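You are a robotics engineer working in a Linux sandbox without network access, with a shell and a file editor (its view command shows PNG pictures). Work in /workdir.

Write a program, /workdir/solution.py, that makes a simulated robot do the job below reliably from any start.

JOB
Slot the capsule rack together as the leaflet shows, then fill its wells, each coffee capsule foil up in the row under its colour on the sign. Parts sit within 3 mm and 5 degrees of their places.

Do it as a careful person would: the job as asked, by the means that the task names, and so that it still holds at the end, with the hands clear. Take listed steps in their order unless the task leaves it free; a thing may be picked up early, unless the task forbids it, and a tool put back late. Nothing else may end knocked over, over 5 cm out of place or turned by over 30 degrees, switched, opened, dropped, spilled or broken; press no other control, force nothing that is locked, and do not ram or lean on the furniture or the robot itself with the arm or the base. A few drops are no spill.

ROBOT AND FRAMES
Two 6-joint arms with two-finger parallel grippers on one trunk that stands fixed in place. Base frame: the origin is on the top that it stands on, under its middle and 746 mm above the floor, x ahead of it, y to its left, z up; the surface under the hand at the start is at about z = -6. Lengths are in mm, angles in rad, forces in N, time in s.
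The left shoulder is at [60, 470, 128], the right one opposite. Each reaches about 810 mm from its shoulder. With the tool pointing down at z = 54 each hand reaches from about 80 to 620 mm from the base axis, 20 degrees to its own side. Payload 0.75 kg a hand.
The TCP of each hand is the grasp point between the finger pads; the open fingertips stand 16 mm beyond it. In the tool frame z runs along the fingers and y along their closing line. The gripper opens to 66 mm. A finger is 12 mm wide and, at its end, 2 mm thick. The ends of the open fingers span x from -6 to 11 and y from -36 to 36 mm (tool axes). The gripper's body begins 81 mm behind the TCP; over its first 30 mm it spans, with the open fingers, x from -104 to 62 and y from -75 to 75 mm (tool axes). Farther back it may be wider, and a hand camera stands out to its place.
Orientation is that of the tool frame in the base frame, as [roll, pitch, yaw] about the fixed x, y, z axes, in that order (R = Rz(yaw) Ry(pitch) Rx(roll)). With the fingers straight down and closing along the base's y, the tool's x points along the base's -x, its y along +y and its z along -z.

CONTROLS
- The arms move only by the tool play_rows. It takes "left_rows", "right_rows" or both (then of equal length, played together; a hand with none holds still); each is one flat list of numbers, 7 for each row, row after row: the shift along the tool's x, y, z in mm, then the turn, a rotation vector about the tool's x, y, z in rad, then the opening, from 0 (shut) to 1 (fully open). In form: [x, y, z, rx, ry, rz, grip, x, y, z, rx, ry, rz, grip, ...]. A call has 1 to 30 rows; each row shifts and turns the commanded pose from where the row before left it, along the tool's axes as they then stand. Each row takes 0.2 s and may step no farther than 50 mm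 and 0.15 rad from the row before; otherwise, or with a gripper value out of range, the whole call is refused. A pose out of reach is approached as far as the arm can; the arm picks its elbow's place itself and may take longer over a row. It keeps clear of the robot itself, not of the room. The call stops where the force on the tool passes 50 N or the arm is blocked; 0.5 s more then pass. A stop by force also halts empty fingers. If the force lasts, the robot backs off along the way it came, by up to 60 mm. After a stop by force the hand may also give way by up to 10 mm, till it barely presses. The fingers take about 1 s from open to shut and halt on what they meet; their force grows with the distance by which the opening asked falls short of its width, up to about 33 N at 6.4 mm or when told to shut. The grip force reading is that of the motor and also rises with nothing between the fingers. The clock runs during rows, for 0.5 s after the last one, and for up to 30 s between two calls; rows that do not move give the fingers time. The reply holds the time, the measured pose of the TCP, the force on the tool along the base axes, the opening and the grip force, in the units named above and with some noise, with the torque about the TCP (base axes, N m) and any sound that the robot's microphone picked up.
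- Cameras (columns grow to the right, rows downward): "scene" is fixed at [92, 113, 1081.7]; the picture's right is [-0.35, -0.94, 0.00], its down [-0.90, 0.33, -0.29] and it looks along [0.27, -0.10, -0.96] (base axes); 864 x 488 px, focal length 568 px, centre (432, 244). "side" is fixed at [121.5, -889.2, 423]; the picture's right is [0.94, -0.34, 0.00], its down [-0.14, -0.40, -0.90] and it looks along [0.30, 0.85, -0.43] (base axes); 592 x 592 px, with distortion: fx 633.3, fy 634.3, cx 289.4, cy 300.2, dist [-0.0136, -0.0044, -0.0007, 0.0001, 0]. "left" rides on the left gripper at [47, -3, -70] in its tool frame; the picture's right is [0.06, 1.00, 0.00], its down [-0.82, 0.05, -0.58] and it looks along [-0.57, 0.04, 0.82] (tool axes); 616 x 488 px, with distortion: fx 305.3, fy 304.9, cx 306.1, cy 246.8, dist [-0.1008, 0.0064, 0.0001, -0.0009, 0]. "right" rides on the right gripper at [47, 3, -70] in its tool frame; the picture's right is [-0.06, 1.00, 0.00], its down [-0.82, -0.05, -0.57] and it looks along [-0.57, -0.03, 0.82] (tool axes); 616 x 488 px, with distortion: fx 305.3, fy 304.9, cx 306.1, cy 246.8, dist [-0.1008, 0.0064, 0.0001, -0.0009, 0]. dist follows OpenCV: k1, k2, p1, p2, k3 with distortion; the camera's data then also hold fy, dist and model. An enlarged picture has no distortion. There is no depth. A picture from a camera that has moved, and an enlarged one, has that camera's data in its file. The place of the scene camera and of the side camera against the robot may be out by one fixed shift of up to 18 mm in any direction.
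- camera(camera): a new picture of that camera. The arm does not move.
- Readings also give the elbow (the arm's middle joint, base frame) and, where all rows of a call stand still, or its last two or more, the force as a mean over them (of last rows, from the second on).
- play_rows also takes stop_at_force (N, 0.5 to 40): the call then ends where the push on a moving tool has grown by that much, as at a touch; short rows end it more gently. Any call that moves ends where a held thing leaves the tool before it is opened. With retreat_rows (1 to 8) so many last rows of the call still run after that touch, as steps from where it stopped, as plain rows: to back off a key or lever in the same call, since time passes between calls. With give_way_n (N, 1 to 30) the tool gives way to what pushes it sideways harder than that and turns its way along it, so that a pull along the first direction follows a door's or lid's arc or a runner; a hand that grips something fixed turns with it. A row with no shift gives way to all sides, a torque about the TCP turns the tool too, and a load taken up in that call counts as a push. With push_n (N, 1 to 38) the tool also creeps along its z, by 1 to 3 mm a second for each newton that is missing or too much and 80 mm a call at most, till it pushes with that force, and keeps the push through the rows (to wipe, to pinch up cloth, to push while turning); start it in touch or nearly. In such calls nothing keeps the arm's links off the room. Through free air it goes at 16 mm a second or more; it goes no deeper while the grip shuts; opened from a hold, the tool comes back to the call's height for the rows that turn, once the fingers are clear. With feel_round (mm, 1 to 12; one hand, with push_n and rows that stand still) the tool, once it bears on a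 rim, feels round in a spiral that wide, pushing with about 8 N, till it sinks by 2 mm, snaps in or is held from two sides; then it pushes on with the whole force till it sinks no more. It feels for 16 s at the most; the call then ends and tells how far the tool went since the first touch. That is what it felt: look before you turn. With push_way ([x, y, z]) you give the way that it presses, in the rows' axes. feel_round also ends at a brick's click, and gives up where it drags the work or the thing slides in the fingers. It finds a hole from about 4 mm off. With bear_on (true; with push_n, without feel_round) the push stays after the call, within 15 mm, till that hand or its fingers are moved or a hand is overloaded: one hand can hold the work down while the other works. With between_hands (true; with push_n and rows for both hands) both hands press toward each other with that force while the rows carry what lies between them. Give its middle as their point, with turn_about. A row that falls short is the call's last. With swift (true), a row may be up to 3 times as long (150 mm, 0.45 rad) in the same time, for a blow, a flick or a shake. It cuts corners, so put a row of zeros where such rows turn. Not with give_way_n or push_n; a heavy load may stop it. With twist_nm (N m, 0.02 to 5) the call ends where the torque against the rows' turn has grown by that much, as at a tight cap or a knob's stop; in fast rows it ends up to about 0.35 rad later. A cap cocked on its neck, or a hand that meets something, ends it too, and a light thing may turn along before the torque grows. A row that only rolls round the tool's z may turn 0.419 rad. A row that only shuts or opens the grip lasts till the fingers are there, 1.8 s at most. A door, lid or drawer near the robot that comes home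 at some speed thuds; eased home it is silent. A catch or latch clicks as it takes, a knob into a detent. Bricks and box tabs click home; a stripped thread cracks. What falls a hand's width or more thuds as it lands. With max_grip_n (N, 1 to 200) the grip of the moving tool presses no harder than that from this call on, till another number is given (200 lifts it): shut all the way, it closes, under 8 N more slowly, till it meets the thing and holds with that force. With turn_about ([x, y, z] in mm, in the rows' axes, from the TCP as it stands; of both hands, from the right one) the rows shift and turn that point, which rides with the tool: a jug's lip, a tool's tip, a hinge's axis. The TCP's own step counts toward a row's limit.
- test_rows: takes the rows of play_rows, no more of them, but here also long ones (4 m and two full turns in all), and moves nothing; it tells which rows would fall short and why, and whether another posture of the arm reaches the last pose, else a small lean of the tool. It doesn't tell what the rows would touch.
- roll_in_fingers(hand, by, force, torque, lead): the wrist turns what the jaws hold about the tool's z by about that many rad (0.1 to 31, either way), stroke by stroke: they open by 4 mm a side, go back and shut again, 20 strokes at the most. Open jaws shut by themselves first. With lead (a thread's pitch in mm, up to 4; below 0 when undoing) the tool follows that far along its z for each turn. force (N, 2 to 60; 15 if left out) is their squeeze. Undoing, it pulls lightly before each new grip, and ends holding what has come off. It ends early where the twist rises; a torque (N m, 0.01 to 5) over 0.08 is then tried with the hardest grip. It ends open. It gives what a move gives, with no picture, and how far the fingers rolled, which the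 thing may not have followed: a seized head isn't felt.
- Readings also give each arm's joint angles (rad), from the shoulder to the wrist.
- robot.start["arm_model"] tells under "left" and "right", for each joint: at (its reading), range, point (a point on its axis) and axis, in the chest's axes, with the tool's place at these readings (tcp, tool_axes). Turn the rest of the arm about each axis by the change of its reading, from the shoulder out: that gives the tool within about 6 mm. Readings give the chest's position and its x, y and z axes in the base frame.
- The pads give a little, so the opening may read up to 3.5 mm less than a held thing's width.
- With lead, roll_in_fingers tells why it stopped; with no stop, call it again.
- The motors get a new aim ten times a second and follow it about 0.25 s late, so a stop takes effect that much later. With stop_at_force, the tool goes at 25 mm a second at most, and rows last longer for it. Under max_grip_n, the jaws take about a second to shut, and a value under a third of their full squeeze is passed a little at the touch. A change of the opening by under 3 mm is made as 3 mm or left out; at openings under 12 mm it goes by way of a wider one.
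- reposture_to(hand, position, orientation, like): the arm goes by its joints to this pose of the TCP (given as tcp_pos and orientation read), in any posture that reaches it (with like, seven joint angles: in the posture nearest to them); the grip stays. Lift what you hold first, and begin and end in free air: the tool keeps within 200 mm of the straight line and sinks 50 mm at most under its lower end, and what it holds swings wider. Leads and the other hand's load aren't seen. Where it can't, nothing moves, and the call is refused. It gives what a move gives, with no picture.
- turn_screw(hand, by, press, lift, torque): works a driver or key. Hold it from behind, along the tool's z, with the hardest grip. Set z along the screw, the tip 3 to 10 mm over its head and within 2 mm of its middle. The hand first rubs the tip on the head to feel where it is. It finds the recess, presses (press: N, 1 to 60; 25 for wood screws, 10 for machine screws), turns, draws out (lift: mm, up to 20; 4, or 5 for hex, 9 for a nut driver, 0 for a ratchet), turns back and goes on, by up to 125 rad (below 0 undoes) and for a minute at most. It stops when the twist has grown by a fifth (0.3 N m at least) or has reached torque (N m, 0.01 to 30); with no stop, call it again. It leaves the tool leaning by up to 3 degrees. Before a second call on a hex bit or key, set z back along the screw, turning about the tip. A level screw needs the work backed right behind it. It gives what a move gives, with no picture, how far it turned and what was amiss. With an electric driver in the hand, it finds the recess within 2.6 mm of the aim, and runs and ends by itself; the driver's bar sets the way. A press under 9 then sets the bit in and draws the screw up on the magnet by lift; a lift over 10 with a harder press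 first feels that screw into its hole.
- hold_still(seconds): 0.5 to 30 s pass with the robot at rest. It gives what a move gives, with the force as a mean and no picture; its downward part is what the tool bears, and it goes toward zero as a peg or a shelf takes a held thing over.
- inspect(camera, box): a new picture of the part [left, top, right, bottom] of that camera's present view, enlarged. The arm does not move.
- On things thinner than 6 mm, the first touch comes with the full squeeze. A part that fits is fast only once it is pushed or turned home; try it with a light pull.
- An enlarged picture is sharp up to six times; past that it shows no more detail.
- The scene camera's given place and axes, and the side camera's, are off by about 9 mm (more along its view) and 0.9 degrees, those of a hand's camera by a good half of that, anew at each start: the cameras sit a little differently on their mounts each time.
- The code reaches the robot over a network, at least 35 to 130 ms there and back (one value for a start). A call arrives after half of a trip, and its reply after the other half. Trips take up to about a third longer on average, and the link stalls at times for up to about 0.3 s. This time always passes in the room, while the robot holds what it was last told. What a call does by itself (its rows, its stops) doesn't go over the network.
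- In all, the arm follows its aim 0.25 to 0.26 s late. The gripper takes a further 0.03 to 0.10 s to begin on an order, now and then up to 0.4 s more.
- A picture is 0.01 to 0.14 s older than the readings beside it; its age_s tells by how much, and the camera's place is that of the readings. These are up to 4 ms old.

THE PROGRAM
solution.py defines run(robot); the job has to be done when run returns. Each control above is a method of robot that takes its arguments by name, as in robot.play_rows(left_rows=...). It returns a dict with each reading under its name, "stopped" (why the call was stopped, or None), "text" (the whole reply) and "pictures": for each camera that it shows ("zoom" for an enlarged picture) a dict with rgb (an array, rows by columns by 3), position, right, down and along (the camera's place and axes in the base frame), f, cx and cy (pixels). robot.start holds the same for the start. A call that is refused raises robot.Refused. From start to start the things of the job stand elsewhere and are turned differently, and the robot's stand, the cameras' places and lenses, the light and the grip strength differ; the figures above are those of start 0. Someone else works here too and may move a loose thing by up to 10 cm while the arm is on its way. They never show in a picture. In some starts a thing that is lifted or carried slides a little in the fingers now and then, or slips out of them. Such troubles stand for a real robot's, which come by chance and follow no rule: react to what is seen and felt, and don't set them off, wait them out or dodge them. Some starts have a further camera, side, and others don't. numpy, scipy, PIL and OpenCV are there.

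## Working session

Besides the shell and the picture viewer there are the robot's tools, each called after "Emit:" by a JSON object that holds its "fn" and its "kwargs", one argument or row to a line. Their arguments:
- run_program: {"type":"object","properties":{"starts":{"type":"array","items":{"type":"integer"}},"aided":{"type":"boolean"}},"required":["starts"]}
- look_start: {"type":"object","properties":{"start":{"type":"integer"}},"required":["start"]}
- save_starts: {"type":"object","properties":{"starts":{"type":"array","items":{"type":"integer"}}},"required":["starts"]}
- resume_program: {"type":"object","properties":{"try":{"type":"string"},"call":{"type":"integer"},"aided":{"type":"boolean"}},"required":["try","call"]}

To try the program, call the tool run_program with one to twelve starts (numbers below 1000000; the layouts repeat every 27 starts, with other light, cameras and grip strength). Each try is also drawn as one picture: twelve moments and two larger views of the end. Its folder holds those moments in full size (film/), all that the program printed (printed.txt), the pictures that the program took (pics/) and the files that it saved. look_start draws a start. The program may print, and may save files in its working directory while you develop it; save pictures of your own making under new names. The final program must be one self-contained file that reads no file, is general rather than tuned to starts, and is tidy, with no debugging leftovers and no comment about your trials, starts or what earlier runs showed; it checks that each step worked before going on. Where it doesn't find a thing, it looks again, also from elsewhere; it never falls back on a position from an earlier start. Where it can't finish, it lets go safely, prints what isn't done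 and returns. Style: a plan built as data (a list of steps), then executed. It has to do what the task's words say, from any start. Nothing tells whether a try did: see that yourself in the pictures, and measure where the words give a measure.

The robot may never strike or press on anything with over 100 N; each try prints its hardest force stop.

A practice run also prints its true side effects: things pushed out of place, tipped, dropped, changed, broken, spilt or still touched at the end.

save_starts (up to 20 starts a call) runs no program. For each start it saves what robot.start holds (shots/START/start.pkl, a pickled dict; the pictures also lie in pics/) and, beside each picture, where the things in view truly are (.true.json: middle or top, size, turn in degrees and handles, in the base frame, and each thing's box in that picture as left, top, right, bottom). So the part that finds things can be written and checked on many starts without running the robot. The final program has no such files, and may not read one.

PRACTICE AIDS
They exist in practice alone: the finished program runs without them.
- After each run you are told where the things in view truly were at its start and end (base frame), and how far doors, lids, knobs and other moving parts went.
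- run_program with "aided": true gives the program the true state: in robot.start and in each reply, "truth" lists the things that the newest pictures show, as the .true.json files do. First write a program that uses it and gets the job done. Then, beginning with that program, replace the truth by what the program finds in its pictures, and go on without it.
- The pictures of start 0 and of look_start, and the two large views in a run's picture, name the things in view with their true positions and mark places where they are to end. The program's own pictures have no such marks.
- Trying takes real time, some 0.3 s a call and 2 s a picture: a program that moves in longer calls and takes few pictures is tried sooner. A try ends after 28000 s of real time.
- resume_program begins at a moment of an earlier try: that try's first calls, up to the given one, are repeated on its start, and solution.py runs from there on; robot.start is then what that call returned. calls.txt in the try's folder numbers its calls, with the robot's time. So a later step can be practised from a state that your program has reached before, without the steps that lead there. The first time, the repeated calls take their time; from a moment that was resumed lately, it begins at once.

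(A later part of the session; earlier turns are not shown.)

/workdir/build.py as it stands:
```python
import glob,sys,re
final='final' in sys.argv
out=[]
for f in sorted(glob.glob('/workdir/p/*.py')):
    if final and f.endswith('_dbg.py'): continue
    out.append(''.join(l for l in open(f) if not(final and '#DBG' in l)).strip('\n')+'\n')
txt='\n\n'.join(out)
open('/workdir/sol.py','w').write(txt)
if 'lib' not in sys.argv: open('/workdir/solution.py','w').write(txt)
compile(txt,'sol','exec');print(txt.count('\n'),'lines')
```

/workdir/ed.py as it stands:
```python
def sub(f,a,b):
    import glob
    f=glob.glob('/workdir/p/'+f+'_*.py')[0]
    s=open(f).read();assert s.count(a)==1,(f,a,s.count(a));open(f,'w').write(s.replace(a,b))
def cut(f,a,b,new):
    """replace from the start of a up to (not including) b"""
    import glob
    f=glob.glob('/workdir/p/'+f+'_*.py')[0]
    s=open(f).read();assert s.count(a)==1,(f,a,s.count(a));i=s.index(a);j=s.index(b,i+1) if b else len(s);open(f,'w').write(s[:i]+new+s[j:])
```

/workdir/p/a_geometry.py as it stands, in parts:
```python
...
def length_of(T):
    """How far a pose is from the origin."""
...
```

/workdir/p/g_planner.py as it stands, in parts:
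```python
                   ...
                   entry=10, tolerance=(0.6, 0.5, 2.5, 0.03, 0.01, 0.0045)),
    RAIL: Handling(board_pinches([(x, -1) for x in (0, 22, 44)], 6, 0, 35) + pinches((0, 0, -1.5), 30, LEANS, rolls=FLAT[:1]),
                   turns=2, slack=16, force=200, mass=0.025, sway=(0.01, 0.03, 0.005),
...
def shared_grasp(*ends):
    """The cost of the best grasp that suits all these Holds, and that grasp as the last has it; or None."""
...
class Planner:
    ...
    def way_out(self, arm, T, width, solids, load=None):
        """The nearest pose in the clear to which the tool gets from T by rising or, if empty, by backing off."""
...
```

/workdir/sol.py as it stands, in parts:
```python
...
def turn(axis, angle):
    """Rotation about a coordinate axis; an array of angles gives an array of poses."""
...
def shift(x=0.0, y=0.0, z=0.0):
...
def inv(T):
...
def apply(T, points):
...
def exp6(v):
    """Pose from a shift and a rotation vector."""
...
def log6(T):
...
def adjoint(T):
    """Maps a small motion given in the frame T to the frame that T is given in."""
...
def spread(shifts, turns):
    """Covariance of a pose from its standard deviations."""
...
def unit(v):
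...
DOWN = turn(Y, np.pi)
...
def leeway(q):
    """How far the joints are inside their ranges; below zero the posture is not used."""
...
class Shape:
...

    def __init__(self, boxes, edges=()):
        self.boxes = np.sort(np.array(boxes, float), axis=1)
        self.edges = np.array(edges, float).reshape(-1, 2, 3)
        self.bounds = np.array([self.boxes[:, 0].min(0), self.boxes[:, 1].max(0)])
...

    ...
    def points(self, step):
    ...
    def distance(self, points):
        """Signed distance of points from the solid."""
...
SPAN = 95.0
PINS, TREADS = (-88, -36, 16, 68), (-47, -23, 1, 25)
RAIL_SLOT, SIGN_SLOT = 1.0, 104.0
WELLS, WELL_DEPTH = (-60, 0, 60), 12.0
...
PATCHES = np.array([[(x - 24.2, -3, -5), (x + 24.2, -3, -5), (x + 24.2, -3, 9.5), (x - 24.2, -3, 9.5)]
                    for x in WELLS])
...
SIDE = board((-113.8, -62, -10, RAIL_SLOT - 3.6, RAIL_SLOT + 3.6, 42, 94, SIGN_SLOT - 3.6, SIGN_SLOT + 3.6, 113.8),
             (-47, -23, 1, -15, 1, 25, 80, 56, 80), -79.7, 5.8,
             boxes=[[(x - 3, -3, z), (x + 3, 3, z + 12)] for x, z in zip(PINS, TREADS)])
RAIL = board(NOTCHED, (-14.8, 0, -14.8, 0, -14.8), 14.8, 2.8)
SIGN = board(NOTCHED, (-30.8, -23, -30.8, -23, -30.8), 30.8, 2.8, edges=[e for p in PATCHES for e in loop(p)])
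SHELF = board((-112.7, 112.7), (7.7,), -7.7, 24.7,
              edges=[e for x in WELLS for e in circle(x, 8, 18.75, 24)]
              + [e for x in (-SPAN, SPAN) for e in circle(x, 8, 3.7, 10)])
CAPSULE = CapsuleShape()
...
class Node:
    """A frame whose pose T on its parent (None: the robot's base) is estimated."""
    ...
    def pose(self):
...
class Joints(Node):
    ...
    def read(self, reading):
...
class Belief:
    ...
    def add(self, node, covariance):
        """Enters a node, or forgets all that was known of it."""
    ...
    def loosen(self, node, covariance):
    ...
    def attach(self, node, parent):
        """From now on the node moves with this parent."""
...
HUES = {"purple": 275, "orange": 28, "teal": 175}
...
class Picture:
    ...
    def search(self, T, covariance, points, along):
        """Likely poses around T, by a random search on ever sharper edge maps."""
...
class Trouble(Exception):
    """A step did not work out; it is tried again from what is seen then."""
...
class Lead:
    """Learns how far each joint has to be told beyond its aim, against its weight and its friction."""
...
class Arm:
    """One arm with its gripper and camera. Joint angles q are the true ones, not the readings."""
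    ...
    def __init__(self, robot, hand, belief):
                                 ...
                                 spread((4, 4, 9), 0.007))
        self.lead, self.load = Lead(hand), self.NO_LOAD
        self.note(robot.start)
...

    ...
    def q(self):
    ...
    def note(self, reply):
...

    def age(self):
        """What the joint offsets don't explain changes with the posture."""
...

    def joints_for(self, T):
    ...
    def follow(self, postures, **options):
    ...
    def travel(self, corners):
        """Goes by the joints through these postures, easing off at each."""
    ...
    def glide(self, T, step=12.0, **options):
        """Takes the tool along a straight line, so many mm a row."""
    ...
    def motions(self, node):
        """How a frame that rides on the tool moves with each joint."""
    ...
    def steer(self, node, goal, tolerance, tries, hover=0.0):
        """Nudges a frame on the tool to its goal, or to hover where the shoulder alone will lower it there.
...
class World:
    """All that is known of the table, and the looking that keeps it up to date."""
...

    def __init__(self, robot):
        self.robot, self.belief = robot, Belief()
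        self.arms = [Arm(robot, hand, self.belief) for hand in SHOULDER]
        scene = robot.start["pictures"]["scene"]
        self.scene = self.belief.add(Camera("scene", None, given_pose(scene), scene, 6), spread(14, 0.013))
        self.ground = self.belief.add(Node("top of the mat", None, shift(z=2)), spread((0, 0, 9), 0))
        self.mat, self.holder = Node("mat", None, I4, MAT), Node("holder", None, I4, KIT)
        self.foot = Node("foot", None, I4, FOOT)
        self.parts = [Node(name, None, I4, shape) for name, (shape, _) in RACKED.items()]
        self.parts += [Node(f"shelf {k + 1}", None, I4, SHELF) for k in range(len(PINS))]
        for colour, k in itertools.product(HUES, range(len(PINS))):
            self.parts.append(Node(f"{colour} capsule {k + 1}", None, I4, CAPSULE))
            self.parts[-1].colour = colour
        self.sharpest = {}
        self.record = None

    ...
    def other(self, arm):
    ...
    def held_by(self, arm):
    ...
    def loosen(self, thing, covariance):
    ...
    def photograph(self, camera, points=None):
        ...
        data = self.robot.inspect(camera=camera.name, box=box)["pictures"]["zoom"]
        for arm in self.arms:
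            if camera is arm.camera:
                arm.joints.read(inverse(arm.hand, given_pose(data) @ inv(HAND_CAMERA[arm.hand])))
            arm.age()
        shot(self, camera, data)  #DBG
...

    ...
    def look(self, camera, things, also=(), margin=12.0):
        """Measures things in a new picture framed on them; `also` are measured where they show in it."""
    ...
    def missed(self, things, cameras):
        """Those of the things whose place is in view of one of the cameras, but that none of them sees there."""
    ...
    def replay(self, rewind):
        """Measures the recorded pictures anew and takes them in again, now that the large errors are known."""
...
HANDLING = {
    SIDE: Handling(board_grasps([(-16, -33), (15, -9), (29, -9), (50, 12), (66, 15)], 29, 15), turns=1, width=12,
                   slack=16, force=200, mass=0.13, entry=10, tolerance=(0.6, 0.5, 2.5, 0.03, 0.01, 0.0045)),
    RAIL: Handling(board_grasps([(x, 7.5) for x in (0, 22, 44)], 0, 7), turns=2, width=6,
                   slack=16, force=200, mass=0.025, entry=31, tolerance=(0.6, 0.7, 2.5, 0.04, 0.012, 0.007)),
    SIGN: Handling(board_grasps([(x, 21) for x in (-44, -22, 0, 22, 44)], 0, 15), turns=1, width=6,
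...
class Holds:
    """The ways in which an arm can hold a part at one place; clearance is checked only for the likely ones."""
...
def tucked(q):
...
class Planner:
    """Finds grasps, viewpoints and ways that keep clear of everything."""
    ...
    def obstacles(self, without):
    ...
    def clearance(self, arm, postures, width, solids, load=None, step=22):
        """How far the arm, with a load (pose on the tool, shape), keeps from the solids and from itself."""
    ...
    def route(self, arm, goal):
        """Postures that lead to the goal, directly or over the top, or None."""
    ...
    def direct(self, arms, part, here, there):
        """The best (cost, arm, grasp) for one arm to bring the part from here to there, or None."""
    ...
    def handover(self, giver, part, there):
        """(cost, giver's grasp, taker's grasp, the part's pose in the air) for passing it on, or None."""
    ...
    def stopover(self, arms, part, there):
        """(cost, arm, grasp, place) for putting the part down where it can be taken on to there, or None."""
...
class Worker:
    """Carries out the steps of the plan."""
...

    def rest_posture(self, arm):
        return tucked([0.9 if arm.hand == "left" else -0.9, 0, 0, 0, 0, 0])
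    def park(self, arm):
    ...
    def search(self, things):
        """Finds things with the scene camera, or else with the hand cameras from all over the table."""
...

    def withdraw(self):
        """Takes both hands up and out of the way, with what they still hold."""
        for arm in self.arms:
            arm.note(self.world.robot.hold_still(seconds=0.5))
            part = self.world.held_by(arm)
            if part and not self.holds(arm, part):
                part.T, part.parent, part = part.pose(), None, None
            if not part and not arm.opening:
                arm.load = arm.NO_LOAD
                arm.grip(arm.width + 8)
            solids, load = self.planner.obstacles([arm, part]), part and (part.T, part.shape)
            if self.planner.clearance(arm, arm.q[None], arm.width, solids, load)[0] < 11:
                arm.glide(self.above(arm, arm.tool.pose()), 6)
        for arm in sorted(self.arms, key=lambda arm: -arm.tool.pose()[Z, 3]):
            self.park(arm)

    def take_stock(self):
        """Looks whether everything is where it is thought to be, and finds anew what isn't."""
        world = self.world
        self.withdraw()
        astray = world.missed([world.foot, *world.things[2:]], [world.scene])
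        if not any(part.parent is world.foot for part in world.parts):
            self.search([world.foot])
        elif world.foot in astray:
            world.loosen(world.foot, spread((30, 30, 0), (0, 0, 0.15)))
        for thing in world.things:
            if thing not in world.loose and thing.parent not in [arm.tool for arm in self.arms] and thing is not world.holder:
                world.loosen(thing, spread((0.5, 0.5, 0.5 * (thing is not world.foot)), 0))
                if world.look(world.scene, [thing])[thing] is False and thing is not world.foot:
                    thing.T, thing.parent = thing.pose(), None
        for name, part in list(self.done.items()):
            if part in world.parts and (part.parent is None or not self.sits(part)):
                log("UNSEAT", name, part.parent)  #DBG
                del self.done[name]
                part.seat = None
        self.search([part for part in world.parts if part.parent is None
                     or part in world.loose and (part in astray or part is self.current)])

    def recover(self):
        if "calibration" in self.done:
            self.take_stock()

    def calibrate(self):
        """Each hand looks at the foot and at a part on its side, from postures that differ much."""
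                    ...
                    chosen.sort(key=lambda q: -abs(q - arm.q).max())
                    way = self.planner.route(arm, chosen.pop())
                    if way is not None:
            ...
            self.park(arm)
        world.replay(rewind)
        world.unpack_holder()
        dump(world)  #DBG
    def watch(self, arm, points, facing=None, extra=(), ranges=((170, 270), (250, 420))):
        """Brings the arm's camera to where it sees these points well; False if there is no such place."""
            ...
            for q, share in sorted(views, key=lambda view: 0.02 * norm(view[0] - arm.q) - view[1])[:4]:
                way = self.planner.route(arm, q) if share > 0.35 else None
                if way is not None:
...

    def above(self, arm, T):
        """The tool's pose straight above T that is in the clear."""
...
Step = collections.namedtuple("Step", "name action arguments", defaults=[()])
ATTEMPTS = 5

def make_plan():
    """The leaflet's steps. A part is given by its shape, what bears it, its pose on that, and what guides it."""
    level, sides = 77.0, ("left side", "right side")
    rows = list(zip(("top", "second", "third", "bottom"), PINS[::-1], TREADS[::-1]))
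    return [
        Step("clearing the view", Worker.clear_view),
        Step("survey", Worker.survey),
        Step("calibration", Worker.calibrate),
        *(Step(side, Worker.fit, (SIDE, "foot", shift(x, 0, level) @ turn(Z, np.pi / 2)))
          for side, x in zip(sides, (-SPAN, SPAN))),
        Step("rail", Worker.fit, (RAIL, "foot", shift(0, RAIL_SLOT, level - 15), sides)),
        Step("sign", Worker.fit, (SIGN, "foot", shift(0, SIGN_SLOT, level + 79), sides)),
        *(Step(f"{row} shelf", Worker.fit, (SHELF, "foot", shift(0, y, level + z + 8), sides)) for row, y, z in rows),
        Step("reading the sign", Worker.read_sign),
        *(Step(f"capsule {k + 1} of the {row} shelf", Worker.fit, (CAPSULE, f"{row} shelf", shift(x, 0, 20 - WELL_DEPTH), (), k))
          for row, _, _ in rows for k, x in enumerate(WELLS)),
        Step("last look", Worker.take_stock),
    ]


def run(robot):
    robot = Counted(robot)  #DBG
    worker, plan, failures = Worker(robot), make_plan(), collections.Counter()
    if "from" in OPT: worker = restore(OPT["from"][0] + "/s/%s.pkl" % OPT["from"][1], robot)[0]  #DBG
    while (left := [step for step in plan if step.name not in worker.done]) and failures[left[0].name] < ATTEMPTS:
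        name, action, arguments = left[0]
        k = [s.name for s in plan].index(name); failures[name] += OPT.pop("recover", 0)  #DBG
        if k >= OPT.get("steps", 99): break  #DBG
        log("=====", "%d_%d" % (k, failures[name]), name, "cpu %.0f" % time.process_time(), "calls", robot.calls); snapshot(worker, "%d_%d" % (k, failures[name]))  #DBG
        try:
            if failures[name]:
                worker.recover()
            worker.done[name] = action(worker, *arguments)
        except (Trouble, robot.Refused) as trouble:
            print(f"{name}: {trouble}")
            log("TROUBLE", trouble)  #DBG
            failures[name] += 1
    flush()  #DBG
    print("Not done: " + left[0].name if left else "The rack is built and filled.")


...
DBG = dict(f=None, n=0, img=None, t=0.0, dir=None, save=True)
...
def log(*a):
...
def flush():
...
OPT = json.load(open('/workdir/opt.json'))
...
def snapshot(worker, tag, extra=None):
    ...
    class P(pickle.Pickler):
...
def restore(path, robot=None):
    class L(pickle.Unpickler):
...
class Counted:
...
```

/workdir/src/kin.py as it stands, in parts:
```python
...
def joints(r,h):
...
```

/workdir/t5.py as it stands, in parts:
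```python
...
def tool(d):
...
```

```bash
cd /workdir && cat > e3.py <<'E'
from ed import *
sub('g','[(x, -1) for x in (0, 22, 44)]','[(x, 1) for x in (0, 22, 44)]')
cut('h','    def __init__','    def rest_posture','''    def __init__(self, robot):
        self.world = World(robot)
        self.planner = Planner(self.world)
        self.belief, self.arms = self.world.belief, self.world.arms
        self.done = {"foot": self.world.foot}
        self.current = None

    def move(self, arm, goal):
        way = self.planner.route(arm, goal)
        if way is None:
            snapshot(self, "noway", (arm, goal))  #DBG
            raise Trouble(f"there is no clear way for the {arm.hand} arm")
        arm.travel(way)

''')
sub('h','''        for arm in self.arms:
            arm.travel([arm.q - (0, 0.25, 0, 0, 0, 0), tucked(arm.q), self.rest_posture(arm)])
''','''        for arm in self.arms:
            arm.rest()
            arm.travel([arm.q - (0, 0.25, 0, 0, 0, 0), tucked(arm.q), self.rest_posture(arm)])
''')
sub('e','''    def age(self):''','''    def rest(self):
        self.note(self.robot.hold_still(seconds=0.5))

    def age(self):''')
cut('h','    def withdraw','    def calibrate','''    def withdraw(self):
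        """Takes both hands up and out of the way, with what they still hold."""
        for arm in self.arms:
            arm.rest()
            part = self.world.held_by(arm)
            if part and not self.holds(arm):
                part.T, part.parent, part = part.pose(), None, None
            if not part and not arm.opening:
                arm.load = arm.NO_LOAD
                arm.grip(arm.width + 8)
            solids, load = self.planner.obstacles([arm, part]), part and (part.T, part.shape)
            if self.planner.clearance(arm, arm.q[None], arm.width, solids, load)[0] < 8:
                arm.glide(self.clear_of(arm, arm.tool.pose()), 6)
        for arm in sorted(self.arms, key=lambda arm: -arm.tool.pose()[Z, 3]):
            self.park(arm)

    def take_stock(self):
        """Looks whether everything is where it is thought to be, and finds anew what isn't."""
        world = self.world
        self.withdraw()
        astray = world.missed([world.foot, *world.loose], [world.scene])
        if world.foot in astray:
            world.loosen(world.foot, spread((40, 40, 0), (0, 0, 0.15)))
        for thing in world.things:
            if thing not in world.loose and not world.carrier(thing) and thing is not world.holder:
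                world.loosen(thing, world.play(thing) / 4)
                if world.look(world.scene, [thing])[thing] is False:
                    astray.append(thing)
        bearing = {guide for part in world.parts if part in self.done.values() for guide in part.guides}
        for name, part in list(self.done.items()):
            if part in world.parts and part not in bearing and (part in astray or not self.sits(part)):
                log("UNSEAT", name, part in astray, log6(inv(self.seat_of(part)) @ part.pose()) * U)  #DBG
                del self.done[name]
        self.search([part for part in world.parts if part not in self.done.values()
                     and (part.parent is None or part in astray or part is self.current and part in world.loose)])

    def last_look(self):
        done = set(self.done)
        self.take_stock()
        if done != set(self.done):
            raise Trouble("not in place: " + ", ".join(done - set(self.done)))

    def recover(self):
        """Gets ready to go on after a trouble; if that came before the work began, all is learnt anew."""
        if "calibration" in self.done:
            self.take_stock()
        else:
            self.__init__(self.world.robot)

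    def give_up(self):
        """Puts down what the hands hold, and takes them away."""
        self.withdraw()
        for arm in self.arms:
            if part := self.world.held_by(arm):
                self.put_down(arm, part, self.planner.stopover(part, None))
                self.park(arm)

''')
sub('h','''        world.replay(rewind)
''','''        cameras = world.replay(rewind)
        if min(cameras.count(arm.camera) for arm in self.arms) < 5:
            raise Trouble("the hands' pictures don't agree")
''')
sub('h','way = self.planner.route(arm, chosen.pop())','way = self.planner.route(arm, chosen.pop(), insist=False)')
sub('h','way = self.planner.route(arm, q) if','way = self.planner.route(arm, q, insist=False) if')
cut('h','    def above',None,'''    def clear_of(self, arm, T):
        """The pose in the clear from which the tool goes straight to T, or to which it leaves."""
        part = self.world.held_by(arm)
        out = self.planner.way_out(arm, T, arm.grasp.opening if part else arm.opening,
                                   self.planner.obstacles([part, *self.arms]), part and (part.T, part.shape))
        return shift(z=30) @ T if out is None else out

    def holds(self, arm):
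        return abs(arm.width - arm.grasp.width) < 2.5 + 0.12 * arm.grasp.width

    def close_on(self, arm, part, grasp):
        handling, arm.grasp = HANDLING[part.shape], grasp
        arm.grip(0, max_grip_n=handling.force)
        if not self.holds(arm):
            arm.grip(grasp.opening)
            raise Trouble(f"the fingers missed the {part.name}")
        on_part = adjoint(grasp.T)
        self.world.loosen(part, on_part @ spread((0.7, 1.2, 0.5), (0.02, 0.02, 0.015)) @ on_part.T)
        self.belief.attach(part, arm.tool)
        arm.load = (handling.mass, part.T[:3, 3])

    def let_go(self, arm, part, support):
        self.belief.attach(part, support)
        arm.load = arm.NO_LOAD
        arm.grip(min(arm.grasp.opening, arm.grasp.width + 10))
        self.world.loosen(part, spread(1, (0.03, 0.03 if part.shape is CAPSULE else 0.01, 0.01)))

    def pick(self, arm, part, grasp):
        """Takes the part up; if it turns out to lie otherwise than was planned for, the hand stays above it."""
        log("PICK", arm.hand, part.name, log6(grasp.T @ DOWN) * U, "at", part.pose()[:3, 3])  #DBG
        world, planned = self.world, part.pose() @ grasp.T

        def target():
            if not world.look(arm.camera, [part])[part]:
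                raise Trouble(f"the {part.name} isn't where it was")
            return part.pose() @ grasp.T

        self.park(world.other(arm))
        arm.opening = grasp.opening
        start = self.clear_of(arm, planned)
        self.move(arm, arm.joints_for(start))
        near = [t for t in world.loose if t is not part and t.shape.distance((inv(t.pose()) @ planned)[None, :3, 3]) < 130]
        for thing in world.missed(near, [world.scene, arm.camera]):
            raise Trouble(f"the {thing.name} isn't where it was")
        world.loosen(part, world.play(part))
        T = target()
        if length_of((T - planned) @ shift(z=-60)) > 7:
            return
        back = unit((start - planned)[:3, 3])
        over = shift(*back * min(length_of(start - planned), (14 if part.shape in (SHELF, CAPSULE) else 26) / back[Z]))
        arm.glide(over @ T)
        T, tolerance = target(), np.array([1.2, 1, 1.2, 0.03, 0.03, 0.02])
        arm.steer(arm.tool, over @ T, 1.5 * tolerance, 3)
        arm.glide(shift(*2 * back) @ T, 6)
        arm.steer(arm.tool, T, tolerance, 5)
        self.close_on(arm, part, grasp)
        arm.glide(self.clear_of(arm, arm.tool.pose()), 6)
        self.check_hold(arm, part)

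    def check_hold(self, arm, part, doubt=1):
        """Sees how the part sits in the fingers, between which it may have slid or turned."""
        if not self.holds(arm):
            raise Trouble(f"the {part.name} has left the fingers")
        for scale in (doubt, 10):
            self.world.loosen(part, self.world.play(part) * scale ** 2)
            if self.world.look(arm.camera, [part])[part] is not False:
                log("   in hand", log6(inv(arm.grasp.T) @ inv(part.T)) * U, arm.width)  #DBG
                return
        raise Trouble(f"the {part.name} isn't seen in the fingers")

    def aim(self, arm, part, T):
        """Of the turns that leave the part's looks as they are, the one that suits the arm best at T."""
        found = shared_grasp(Holds(self.planner, arm, part, T, as_held=True))
        if not found:
            raise Trouble(f"the {arm.hand} arm can't bring the {part.name} to its place")
        return found[1].T @ part.T

    def carry(self, arm, part, T, step=6, **options):
        """Takes the held part straight to T."""
        if leeway(arm.joints_for(T @ inv(part.T))) < -0.04:
            raise Trouble(f"the {part.name} has turned too far in the fingers")
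        arm.glide(T @ inv(part.T), step, **options)

    def lower(self, arm, part, T):
        """Lowers the held part toward T, a few millimetres at a time, until something bears it."""
        height = np.inf
        while height - (height := (part.pose() - T)[Z, 3]) > 2 and height > 0.3:
            self.carry(arm, part, shift(z=max(height - 8, -3)) @ T, 20, free=False)

    def put_down(self, arm, part, move):
        if not move:
            raise Trouble(f"there is no place to put the {part.name} down")
        log("PUT", arm.hand, part.name, move.place[:3, 3])  #DBG
        place = move.place @ self.aim(arm, part, move.place)
        self.move(arm, arm.joints_for(self.clear_of(arm, place @ inv(part.T))))
        self.check_hold(arm, part)
        self.carry(arm, part, shift(z=6) @ place)
        arm.steer(part, shift(z=4) @ place, np.array([3, 3, 2, 0.02, 0.01, 0.1]), 3)
        self.lower(arm, part, shift(z=-1) @ place)
        self.let_go(arm, part, self.world.ground)
        arm.glide(self.clear_of(arm, arm.tool.pose()), 6)
        self.world.look(arm.camera, [part])

    def hand_over(self, giver, part, move):
        log("HANDOVER", giver.hand, part.name, log6(move.handover.T @ DOWN) * U, log6(move.place) * U)  #DBG
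        taker, grasp = self.world.other(giver), move.handover
        self.park(taker)
        self.move(giver, giver.joints_for(move.place @ inv(part.T)))
        self.check_hold(giver, part)
        self.world.look(self.world.scene, [part])
        taker.opening = grasp.opening
        self.move(taker, taker.joints_for(part.pose() @ grasp.T @ shift(z=-60)))
        for back in (30, 0):
            self.world.look(taker.camera, [part])
            T = part.pose() @ grasp.T @ shift(z=-back)
            taker.glide(T, 8)
            taker.steer(taker.tool, T, np.array([1.5, 1, 1.5, 0.03, 0.04, 0.02]), 4)
        self.close_on(taker, part, grasp)
        giver.load = giver.NO_LOAD
        giver.grip(giver.grasp.opening)
        giver.glide(giver.tool.pose() @ shift(z=-60), 10)
        self.park(giver)
        self.check_hold(taker, part)

    def seat_of(self, part):
        """The part's place on what bears it; one that spans the sides follows them where they stand a little off."""
        T = part.guides[0].pose() @ part.seat
        if len(part.guides) == 1:
            return T
        left, right = (apply(inv(T) @ side.pose() @ inv(self.seat_of(side)) @ T, (x, 0, 0))
                       for side, x in zip(part.guides[1:], (-SPAN, SPAN)))
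        return T @ shift(*(left + right)[:2] / 2) @ turn(Z, (right - left)[Y] / (2 * SPAN))

    def sits(self, part, lenience=1.0):
        """Whether the part is at its place, and all the way down."""
        error = inv(part.guides[0].pose() @ part.seat) @ part.pose()
        proud = (apply(error, part.shape.corners) - part.shape.corners)[:, Z].max()
        return max(length_of(error) / 2.8, proud / 3.5, np.degrees(np.arccos(min(error[Z, Z], 1))) / 5) < lenience

    def insert(self, arm, part):
        """Lowers the held part into its seat, watching it against the parts that guide it."""
        log("INSERT", arm.hand, part.name)  #DBG
        world, handling, helper = self.world, HANDLING[part.shape], self.world.other(arm)
        symmetry = self.aim(arm, part, self.seat_of(part))
        sole = Node("sole", part, shift(z=part.shape.bounds[0, Z]))
        cameras = [arm.camera]

        def goal(height):
            return shift(z=height) @ self.seat_of(part) @ symmetry

        def observe():
            sights = [world.look(world.scene, [world.foot, part], [world.foot, *part.guides])]
            sights += [world.look(camera, [part], part.guides, margin=30) for camera in cameras]
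            log("   off", log6(inv(goal(0) @ sole.T) @ sole.pose()) * U)  #DBG
            for thing in (part.guides[0], part):
                if {sight[thing] for sight in sights} - {None} == {False}:
                    raise Trouble(f"the {thing.name} isn't where it should be")

        self.park(helper)
        high = self.clear_of(arm, goal(0) @ inv(part.T))
        lane = self.planner.lane(arm, goal(handling.entry + 9) @ inv(part.T), high)
        self.move(arm, arm.joints_for(lane @ high))
        if part.shape is not CAPSULE:
            rim = part.shape.points(22)
            rim = apply(goal(handling.entry + 3), rim[rim[:, Z] < rim[:, Z].min() + 1])
            if self.watch(helper, rim, extra=arm.solids(arm.joints_for(goal(0) @ inv(part.T)))):
                cameras.append(helper.camera)
        self.check_hold(arm, part)
        observe()
        self.carry(arm, part, lane @ goal(handling.entry + 9))
        for attempt in range(6):
            self.carry(arm, part, goal(handling.entry + 7), 20)
            world.loosen(part, world.play(part) / 9)
            observe()
            arm.steer(sole, goal(handling.entry) @ sole.T, handling.tolerance, 12, hover=4.5)
            # The first millimetres are made by the shoulder alone, as that lands the truest.
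            dip = (goal(handling.entry - 2.5) - part.pose())[Z, 3] / arm.motions(sole)[Z, 1]
            arm.follow([arm.q + (0, dip, 0, 0, 0, 0)], free=False)
            log("   dip", log6(inv(goal(0) @ sole.T) @ sole.pose()) * U)  #DBG
            self.lower(arm, part, goal(0))
            log("   down", log6(inv(goal(0) @ sole.T) @ sole.pose()) * U)  #DBG
            for guide in part.guides:
                world.loosen(guide, world.play(guide) / 9)
            self.check_hold(arm, part)
            observe()
            if self.sits(part, lenience=1.4):
                break
            log("AGAIN")  #DBG
            arm.glide(shift(z=(goal(handling.entry + 10) - part.pose())[Z, 3]) @ arm.tool.pose(), 4)
            self.check_hold(arm, part)
        else:
            raise Trouble(f"the {part.name} doesn't go in")
        self.let_go(arm, part, part.guides[0])
        arm.glide(self.clear_of(arm, arm.tool.pose()), 6)
        observe()
        if not self.sits(part):
            raise Trouble(f"the {part.name} hasn't stayed in its seat")

    def bring(self, part):
        """Takes the part to its seat, by way of a stopover or of the other hand where one arm can't."""
        planner = self.planner
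        for _ in range(10):
            carrier, seat = self.world.carrier(part), self.seat_of(part)
            move = (planner.direct(part, seat) or planner.stopover(part, seat)
                    or planner.handover(part, seat) or planner.handover(part, None))
            if not move:
                break
            if not carrier:
                self.pick(move.arm, part, move.grasp)
            elif move.handover:
                self.hand_over(carrier, part, move)
            elif move.place is not None:
                self.put_down(carrier, part, move)
            else:
                return self.insert(carrier, part)
        raise Trouble(f"no way was found to bring the {part.name} to its place")

    def fit(self, shape, seat, guides, column=None):
        """Fits a part of this shape; its seat is given on the first guide. A capsule has its column's colour."""
        guides = [self.done[name] for name in guides]
        colour, T = None if column is None else self.done["reading the sign"][column], guides[0].pose() @ seat
        free = [part for part in self.world.things
                if part.shape is shape and part.colour == colour and part not in self.done.values()]
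        if self.current not in free:
            self.current = min(free, key=lambda part: (move.cost if (move := self.planner.direct(part, T)) else 99)
                               + length_of(part.pose() - T) / 300)
        self.current.seat, self.current.guides = seat, guides
        self.bring(self.current)
        return self.current
''')
sub('e','self.lead, self.load = Lead(hand), self.NO_LOAD','self.lead, self.load, self.grasp = Lead(hand), self.NO_LOAD, None')
cut('i','def make_plan',None,'''def make_plan():
    """The leaflet's steps. A part is given by its shape, its seat, and the parts that bear and guide it."""
    level, frame = 77.0, ("foot", "left side", "right side")
    rows = list(zip(("top", "second", "third", "bottom"), PINS[::-1], TREADS[::-1]))
    return [
        Step("clearing the view", Worker.clear_view),
        Step("survey", Worker.survey),
        Step("calibration", Worker.calibrate),
        Step("left side", Worker.fit, (SIDE, shift(-SPAN, 0, level) @ turn(Z, np.pi / 2), ["foot"])),
        Step("right side", Worker.fit, (SIDE, shift(SPAN, 0, level) @ turn(Z, np.pi / 2), ["foot"])),
        Step("rail", Worker.fit, (RAIL, shift(0, RAIL_SLOT, level - 15), frame)),
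        Step("sign", Worker.fit, (SIGN, shift(0, SIGN_SLOT, level + 79), frame)),
        *(Step(f"{row} shelf", Worker.fit, (SHELF, shift(0, y, level + z + 8), frame)) for row, y, z in rows),
        Step("reading the sign", Worker.read_sign),
        *(Step(f"capsule {k + 1} of the {row} shelf", Worker.fit, (CAPSULE, shift(x, 0, 20 - WELL_DEPTH), [f"{row} shelf"], k))
          for row, _, _ in rows for k, x in enumerate(WELLS)),
        Step("last look", Worker.last_look),
    ]


def run(robot):
    robot = Counted(robot)  #DBG
    worker, plan, failures, troubled = Worker(robot), make_plan(), collections.Counter(), False
    if "from" in OPT: worker, troubled = restore(OPT["from"][0] + "/s/%s.pkl" % OPT["from"][1], robot)  #DBG
    while (left := [step for step in plan if step.name not in worker.done]) and failures[left[0].name] < ATTEMPTS:
        name, action, arguments = left[0]
        k = [s.name for s in plan].index(name); tag = "%d_%d%s" % (k, failures[name], "r" * troubled)  #DBG
        if k >= OPT.get("steps", 99): flush(); return  #DBG
        log("=====", tag, name, "cpu %.0f" % time.process_time(), "calls", robot.calls); snapshot(worker, tag, troubled)  #DBG
        try:
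            if troubled:
                worker.recover()
            else:
                worker.done[name] = action(worker, *arguments)
            troubled = False
        except (Trouble, robot.Refused) as trouble:
            print(f"{name}: {trouble}")
            log("TROUBLE", trouble)  #DBG
            failures[name] += 1
            troubled = True
    flush()  #DBG
    if left and "calibration" in worker.done:
        try:
            worker.give_up()
        except (Trouble, robot.Refused) as trouble:
            print(trouble)
    print("Not done: " + ", ".join(step.name for step in left) if left else "The rack is built and filled.")
''')
E
python e3.py; python build.py; cat > mock.py <<'E'
import sys;sys.path.insert(0,'/workdir/src')
from dbg import *
import sol,glob
DBG['save']=False
class Fake:
    def __init__(s): s.start=pickle.load(open('shots/0/start.pkl','rb'))
def make(path):
    wk=Worker(Fake());w=wk.world;L=pickle.load(open(path,'rb'));w.ground.T=shift(z=L['mat'][2,3])
    for t in [w.mat,w.foot,w.holder]+w.parts[4:]:
        t.parent=w.ground;t.T=inv(w.ground.T)@L[t.name];w.belief.add(t,spread(.1,.001))
    for a in w.arms:a.joints.read(wk.rest_posture(a))
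    return wk
ROWS=[0]
def play(s,P,W,free=True,**k):
    assert leeway(np.array(P)).min()>-.06,leeway(np.array(P)).min()
    s.joints.read(P[-1]+(0 if free else np.array([0,-.004,0,0,0,0])));ROWS[0]+=len(P)+3
    if s.opening:s.width=s.opening
RG=np.random.default_rng(0)
def close_on(s,arm,part,grasp):
    arm.opening=0;arm.grasp=grasp;arm.width=grasp.width;s.belief.attach(part,arm.tool);part.T=exp6(RG.normal(size=6)*[1,0,1,0,.015,0])@part.T
def grip(s,o,**k): s.opening=s.width=o
Arm.play=play;Arm.grip=grip;Worker.close_on=close_on
World.look=lambda s,c,things,also=(),margin=0:{t:True for t in [*things,*also]}
World.missed=lambda *a:[]
Worker.sits=lambda s,p,lenience=1:True
World.replay=lambda s,p:[a.camera for a in s.arms]*8
def rs(s):
    sign=s.done['sign']
    if not any(s.watch(a,apply(sign.pose(),np.vstack(PATCHES)),-sign.pose()[:3,1]) for a in s.arms):print('NOSIGN')
    return list(HUES)
Worker.read_sign=rs
OUT=[]
def lg(*a):
    if a[0] in('PICK','HANDOVER'):OUT.append('h'*(a[0][0]=='H')+a[1][0].upper()+'%d'%np.degrees(np.arccos(min(1,exp6(a[3]/U)[2,2]))+.01))
    if a[0] in('PUT','NOVIEW'):OUT.append(a[0])
    if 'tight' in a[0]:OUT.append('t%.1f'%a[1])
sol.log=lg
if __name__=='__main__':
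  for path in sys.argv[1:]:
    wk=make(path);t=time.time();OUT.clear();ROWS[0]=0
    for k,(title,act,args) in list(enumerate(make_plan()))[2:-1]:
        OUT.append('|')
        try: wk.done[title]=act(wk,*args)
        except Trouble as e: OUT.append(f'TROUBLE {title}: {e}');break
    print(path.split('/')[1][9:],'%.0fs'%(time.time()-t),''.join(OUT),flush=True)
E
python mock.py runs/011_start{1,2,5,0}/layout.pkl & python mock.py runs/011_start{9,12,20,3}/layout.pkl; wait
```

```text
2051 lines
1 26s ||L20|L10PUTR30|L10|L10|L10|L0|R10|R10||R40|R40|R50|R30|R30|R30|R20|R20|R20|R10|R0|R10
9 42s ||L30|L10|L10|L50|L20|L20|R0PUTL10|R0PUTL0||R10PUTL40|R20PUTL30|L20|R0PUTL30|R0PUTL20|R10PUTL10|R10PUTL20|R0PUTL10|R20PUTL0|R10PUTL10|R10PUTL0|R10PUTL0
2 21s ||L20|L50|L10|L50|L20|L20|R20|L0||R60|R40|R30|R20|R30|R0PUTt0.7L10|R40|R30|R20|R0|R20|R30
5 26s ||L20|L10PUTR10|L10|L30|R20|R10|L10|L10||R30|R20|R20|R20|R10|R10|R10|R0|R0|R0|R10|R10
12 40s ||L40|L10|L10|L50|L20|L10|R0PUTL0|R10PUTL0||L50|L30|L20|R0PUTL30|R10PUTL20|R10PUTL10|R0PUTL0t0.7|R0PUTL10|R10PUTL20|R0PUTL10|R0PUTL0|R0PUTL0
0 20s ||L20|L30|L10|L40|L20|L10|R10|R10||R50|R30|R20|R40|R30|R10|R30|R20|R10|R30|R10|R0
20 30s ||L20|L30|L10|L0PUTR40|L20|L10|R10|R10||R50|R30|R20|R50|R30|R10|R40|R30|R0|R40|R20|R10
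3 24s ||L20|L40|L10|L30|L10|R10|L0|R0||R40|R30|R20|R30|R20|R10|R20|R10|R0|R20|R10|R0
```

```bash
cd /workdir
cat opt.json
```

```text
{}
```

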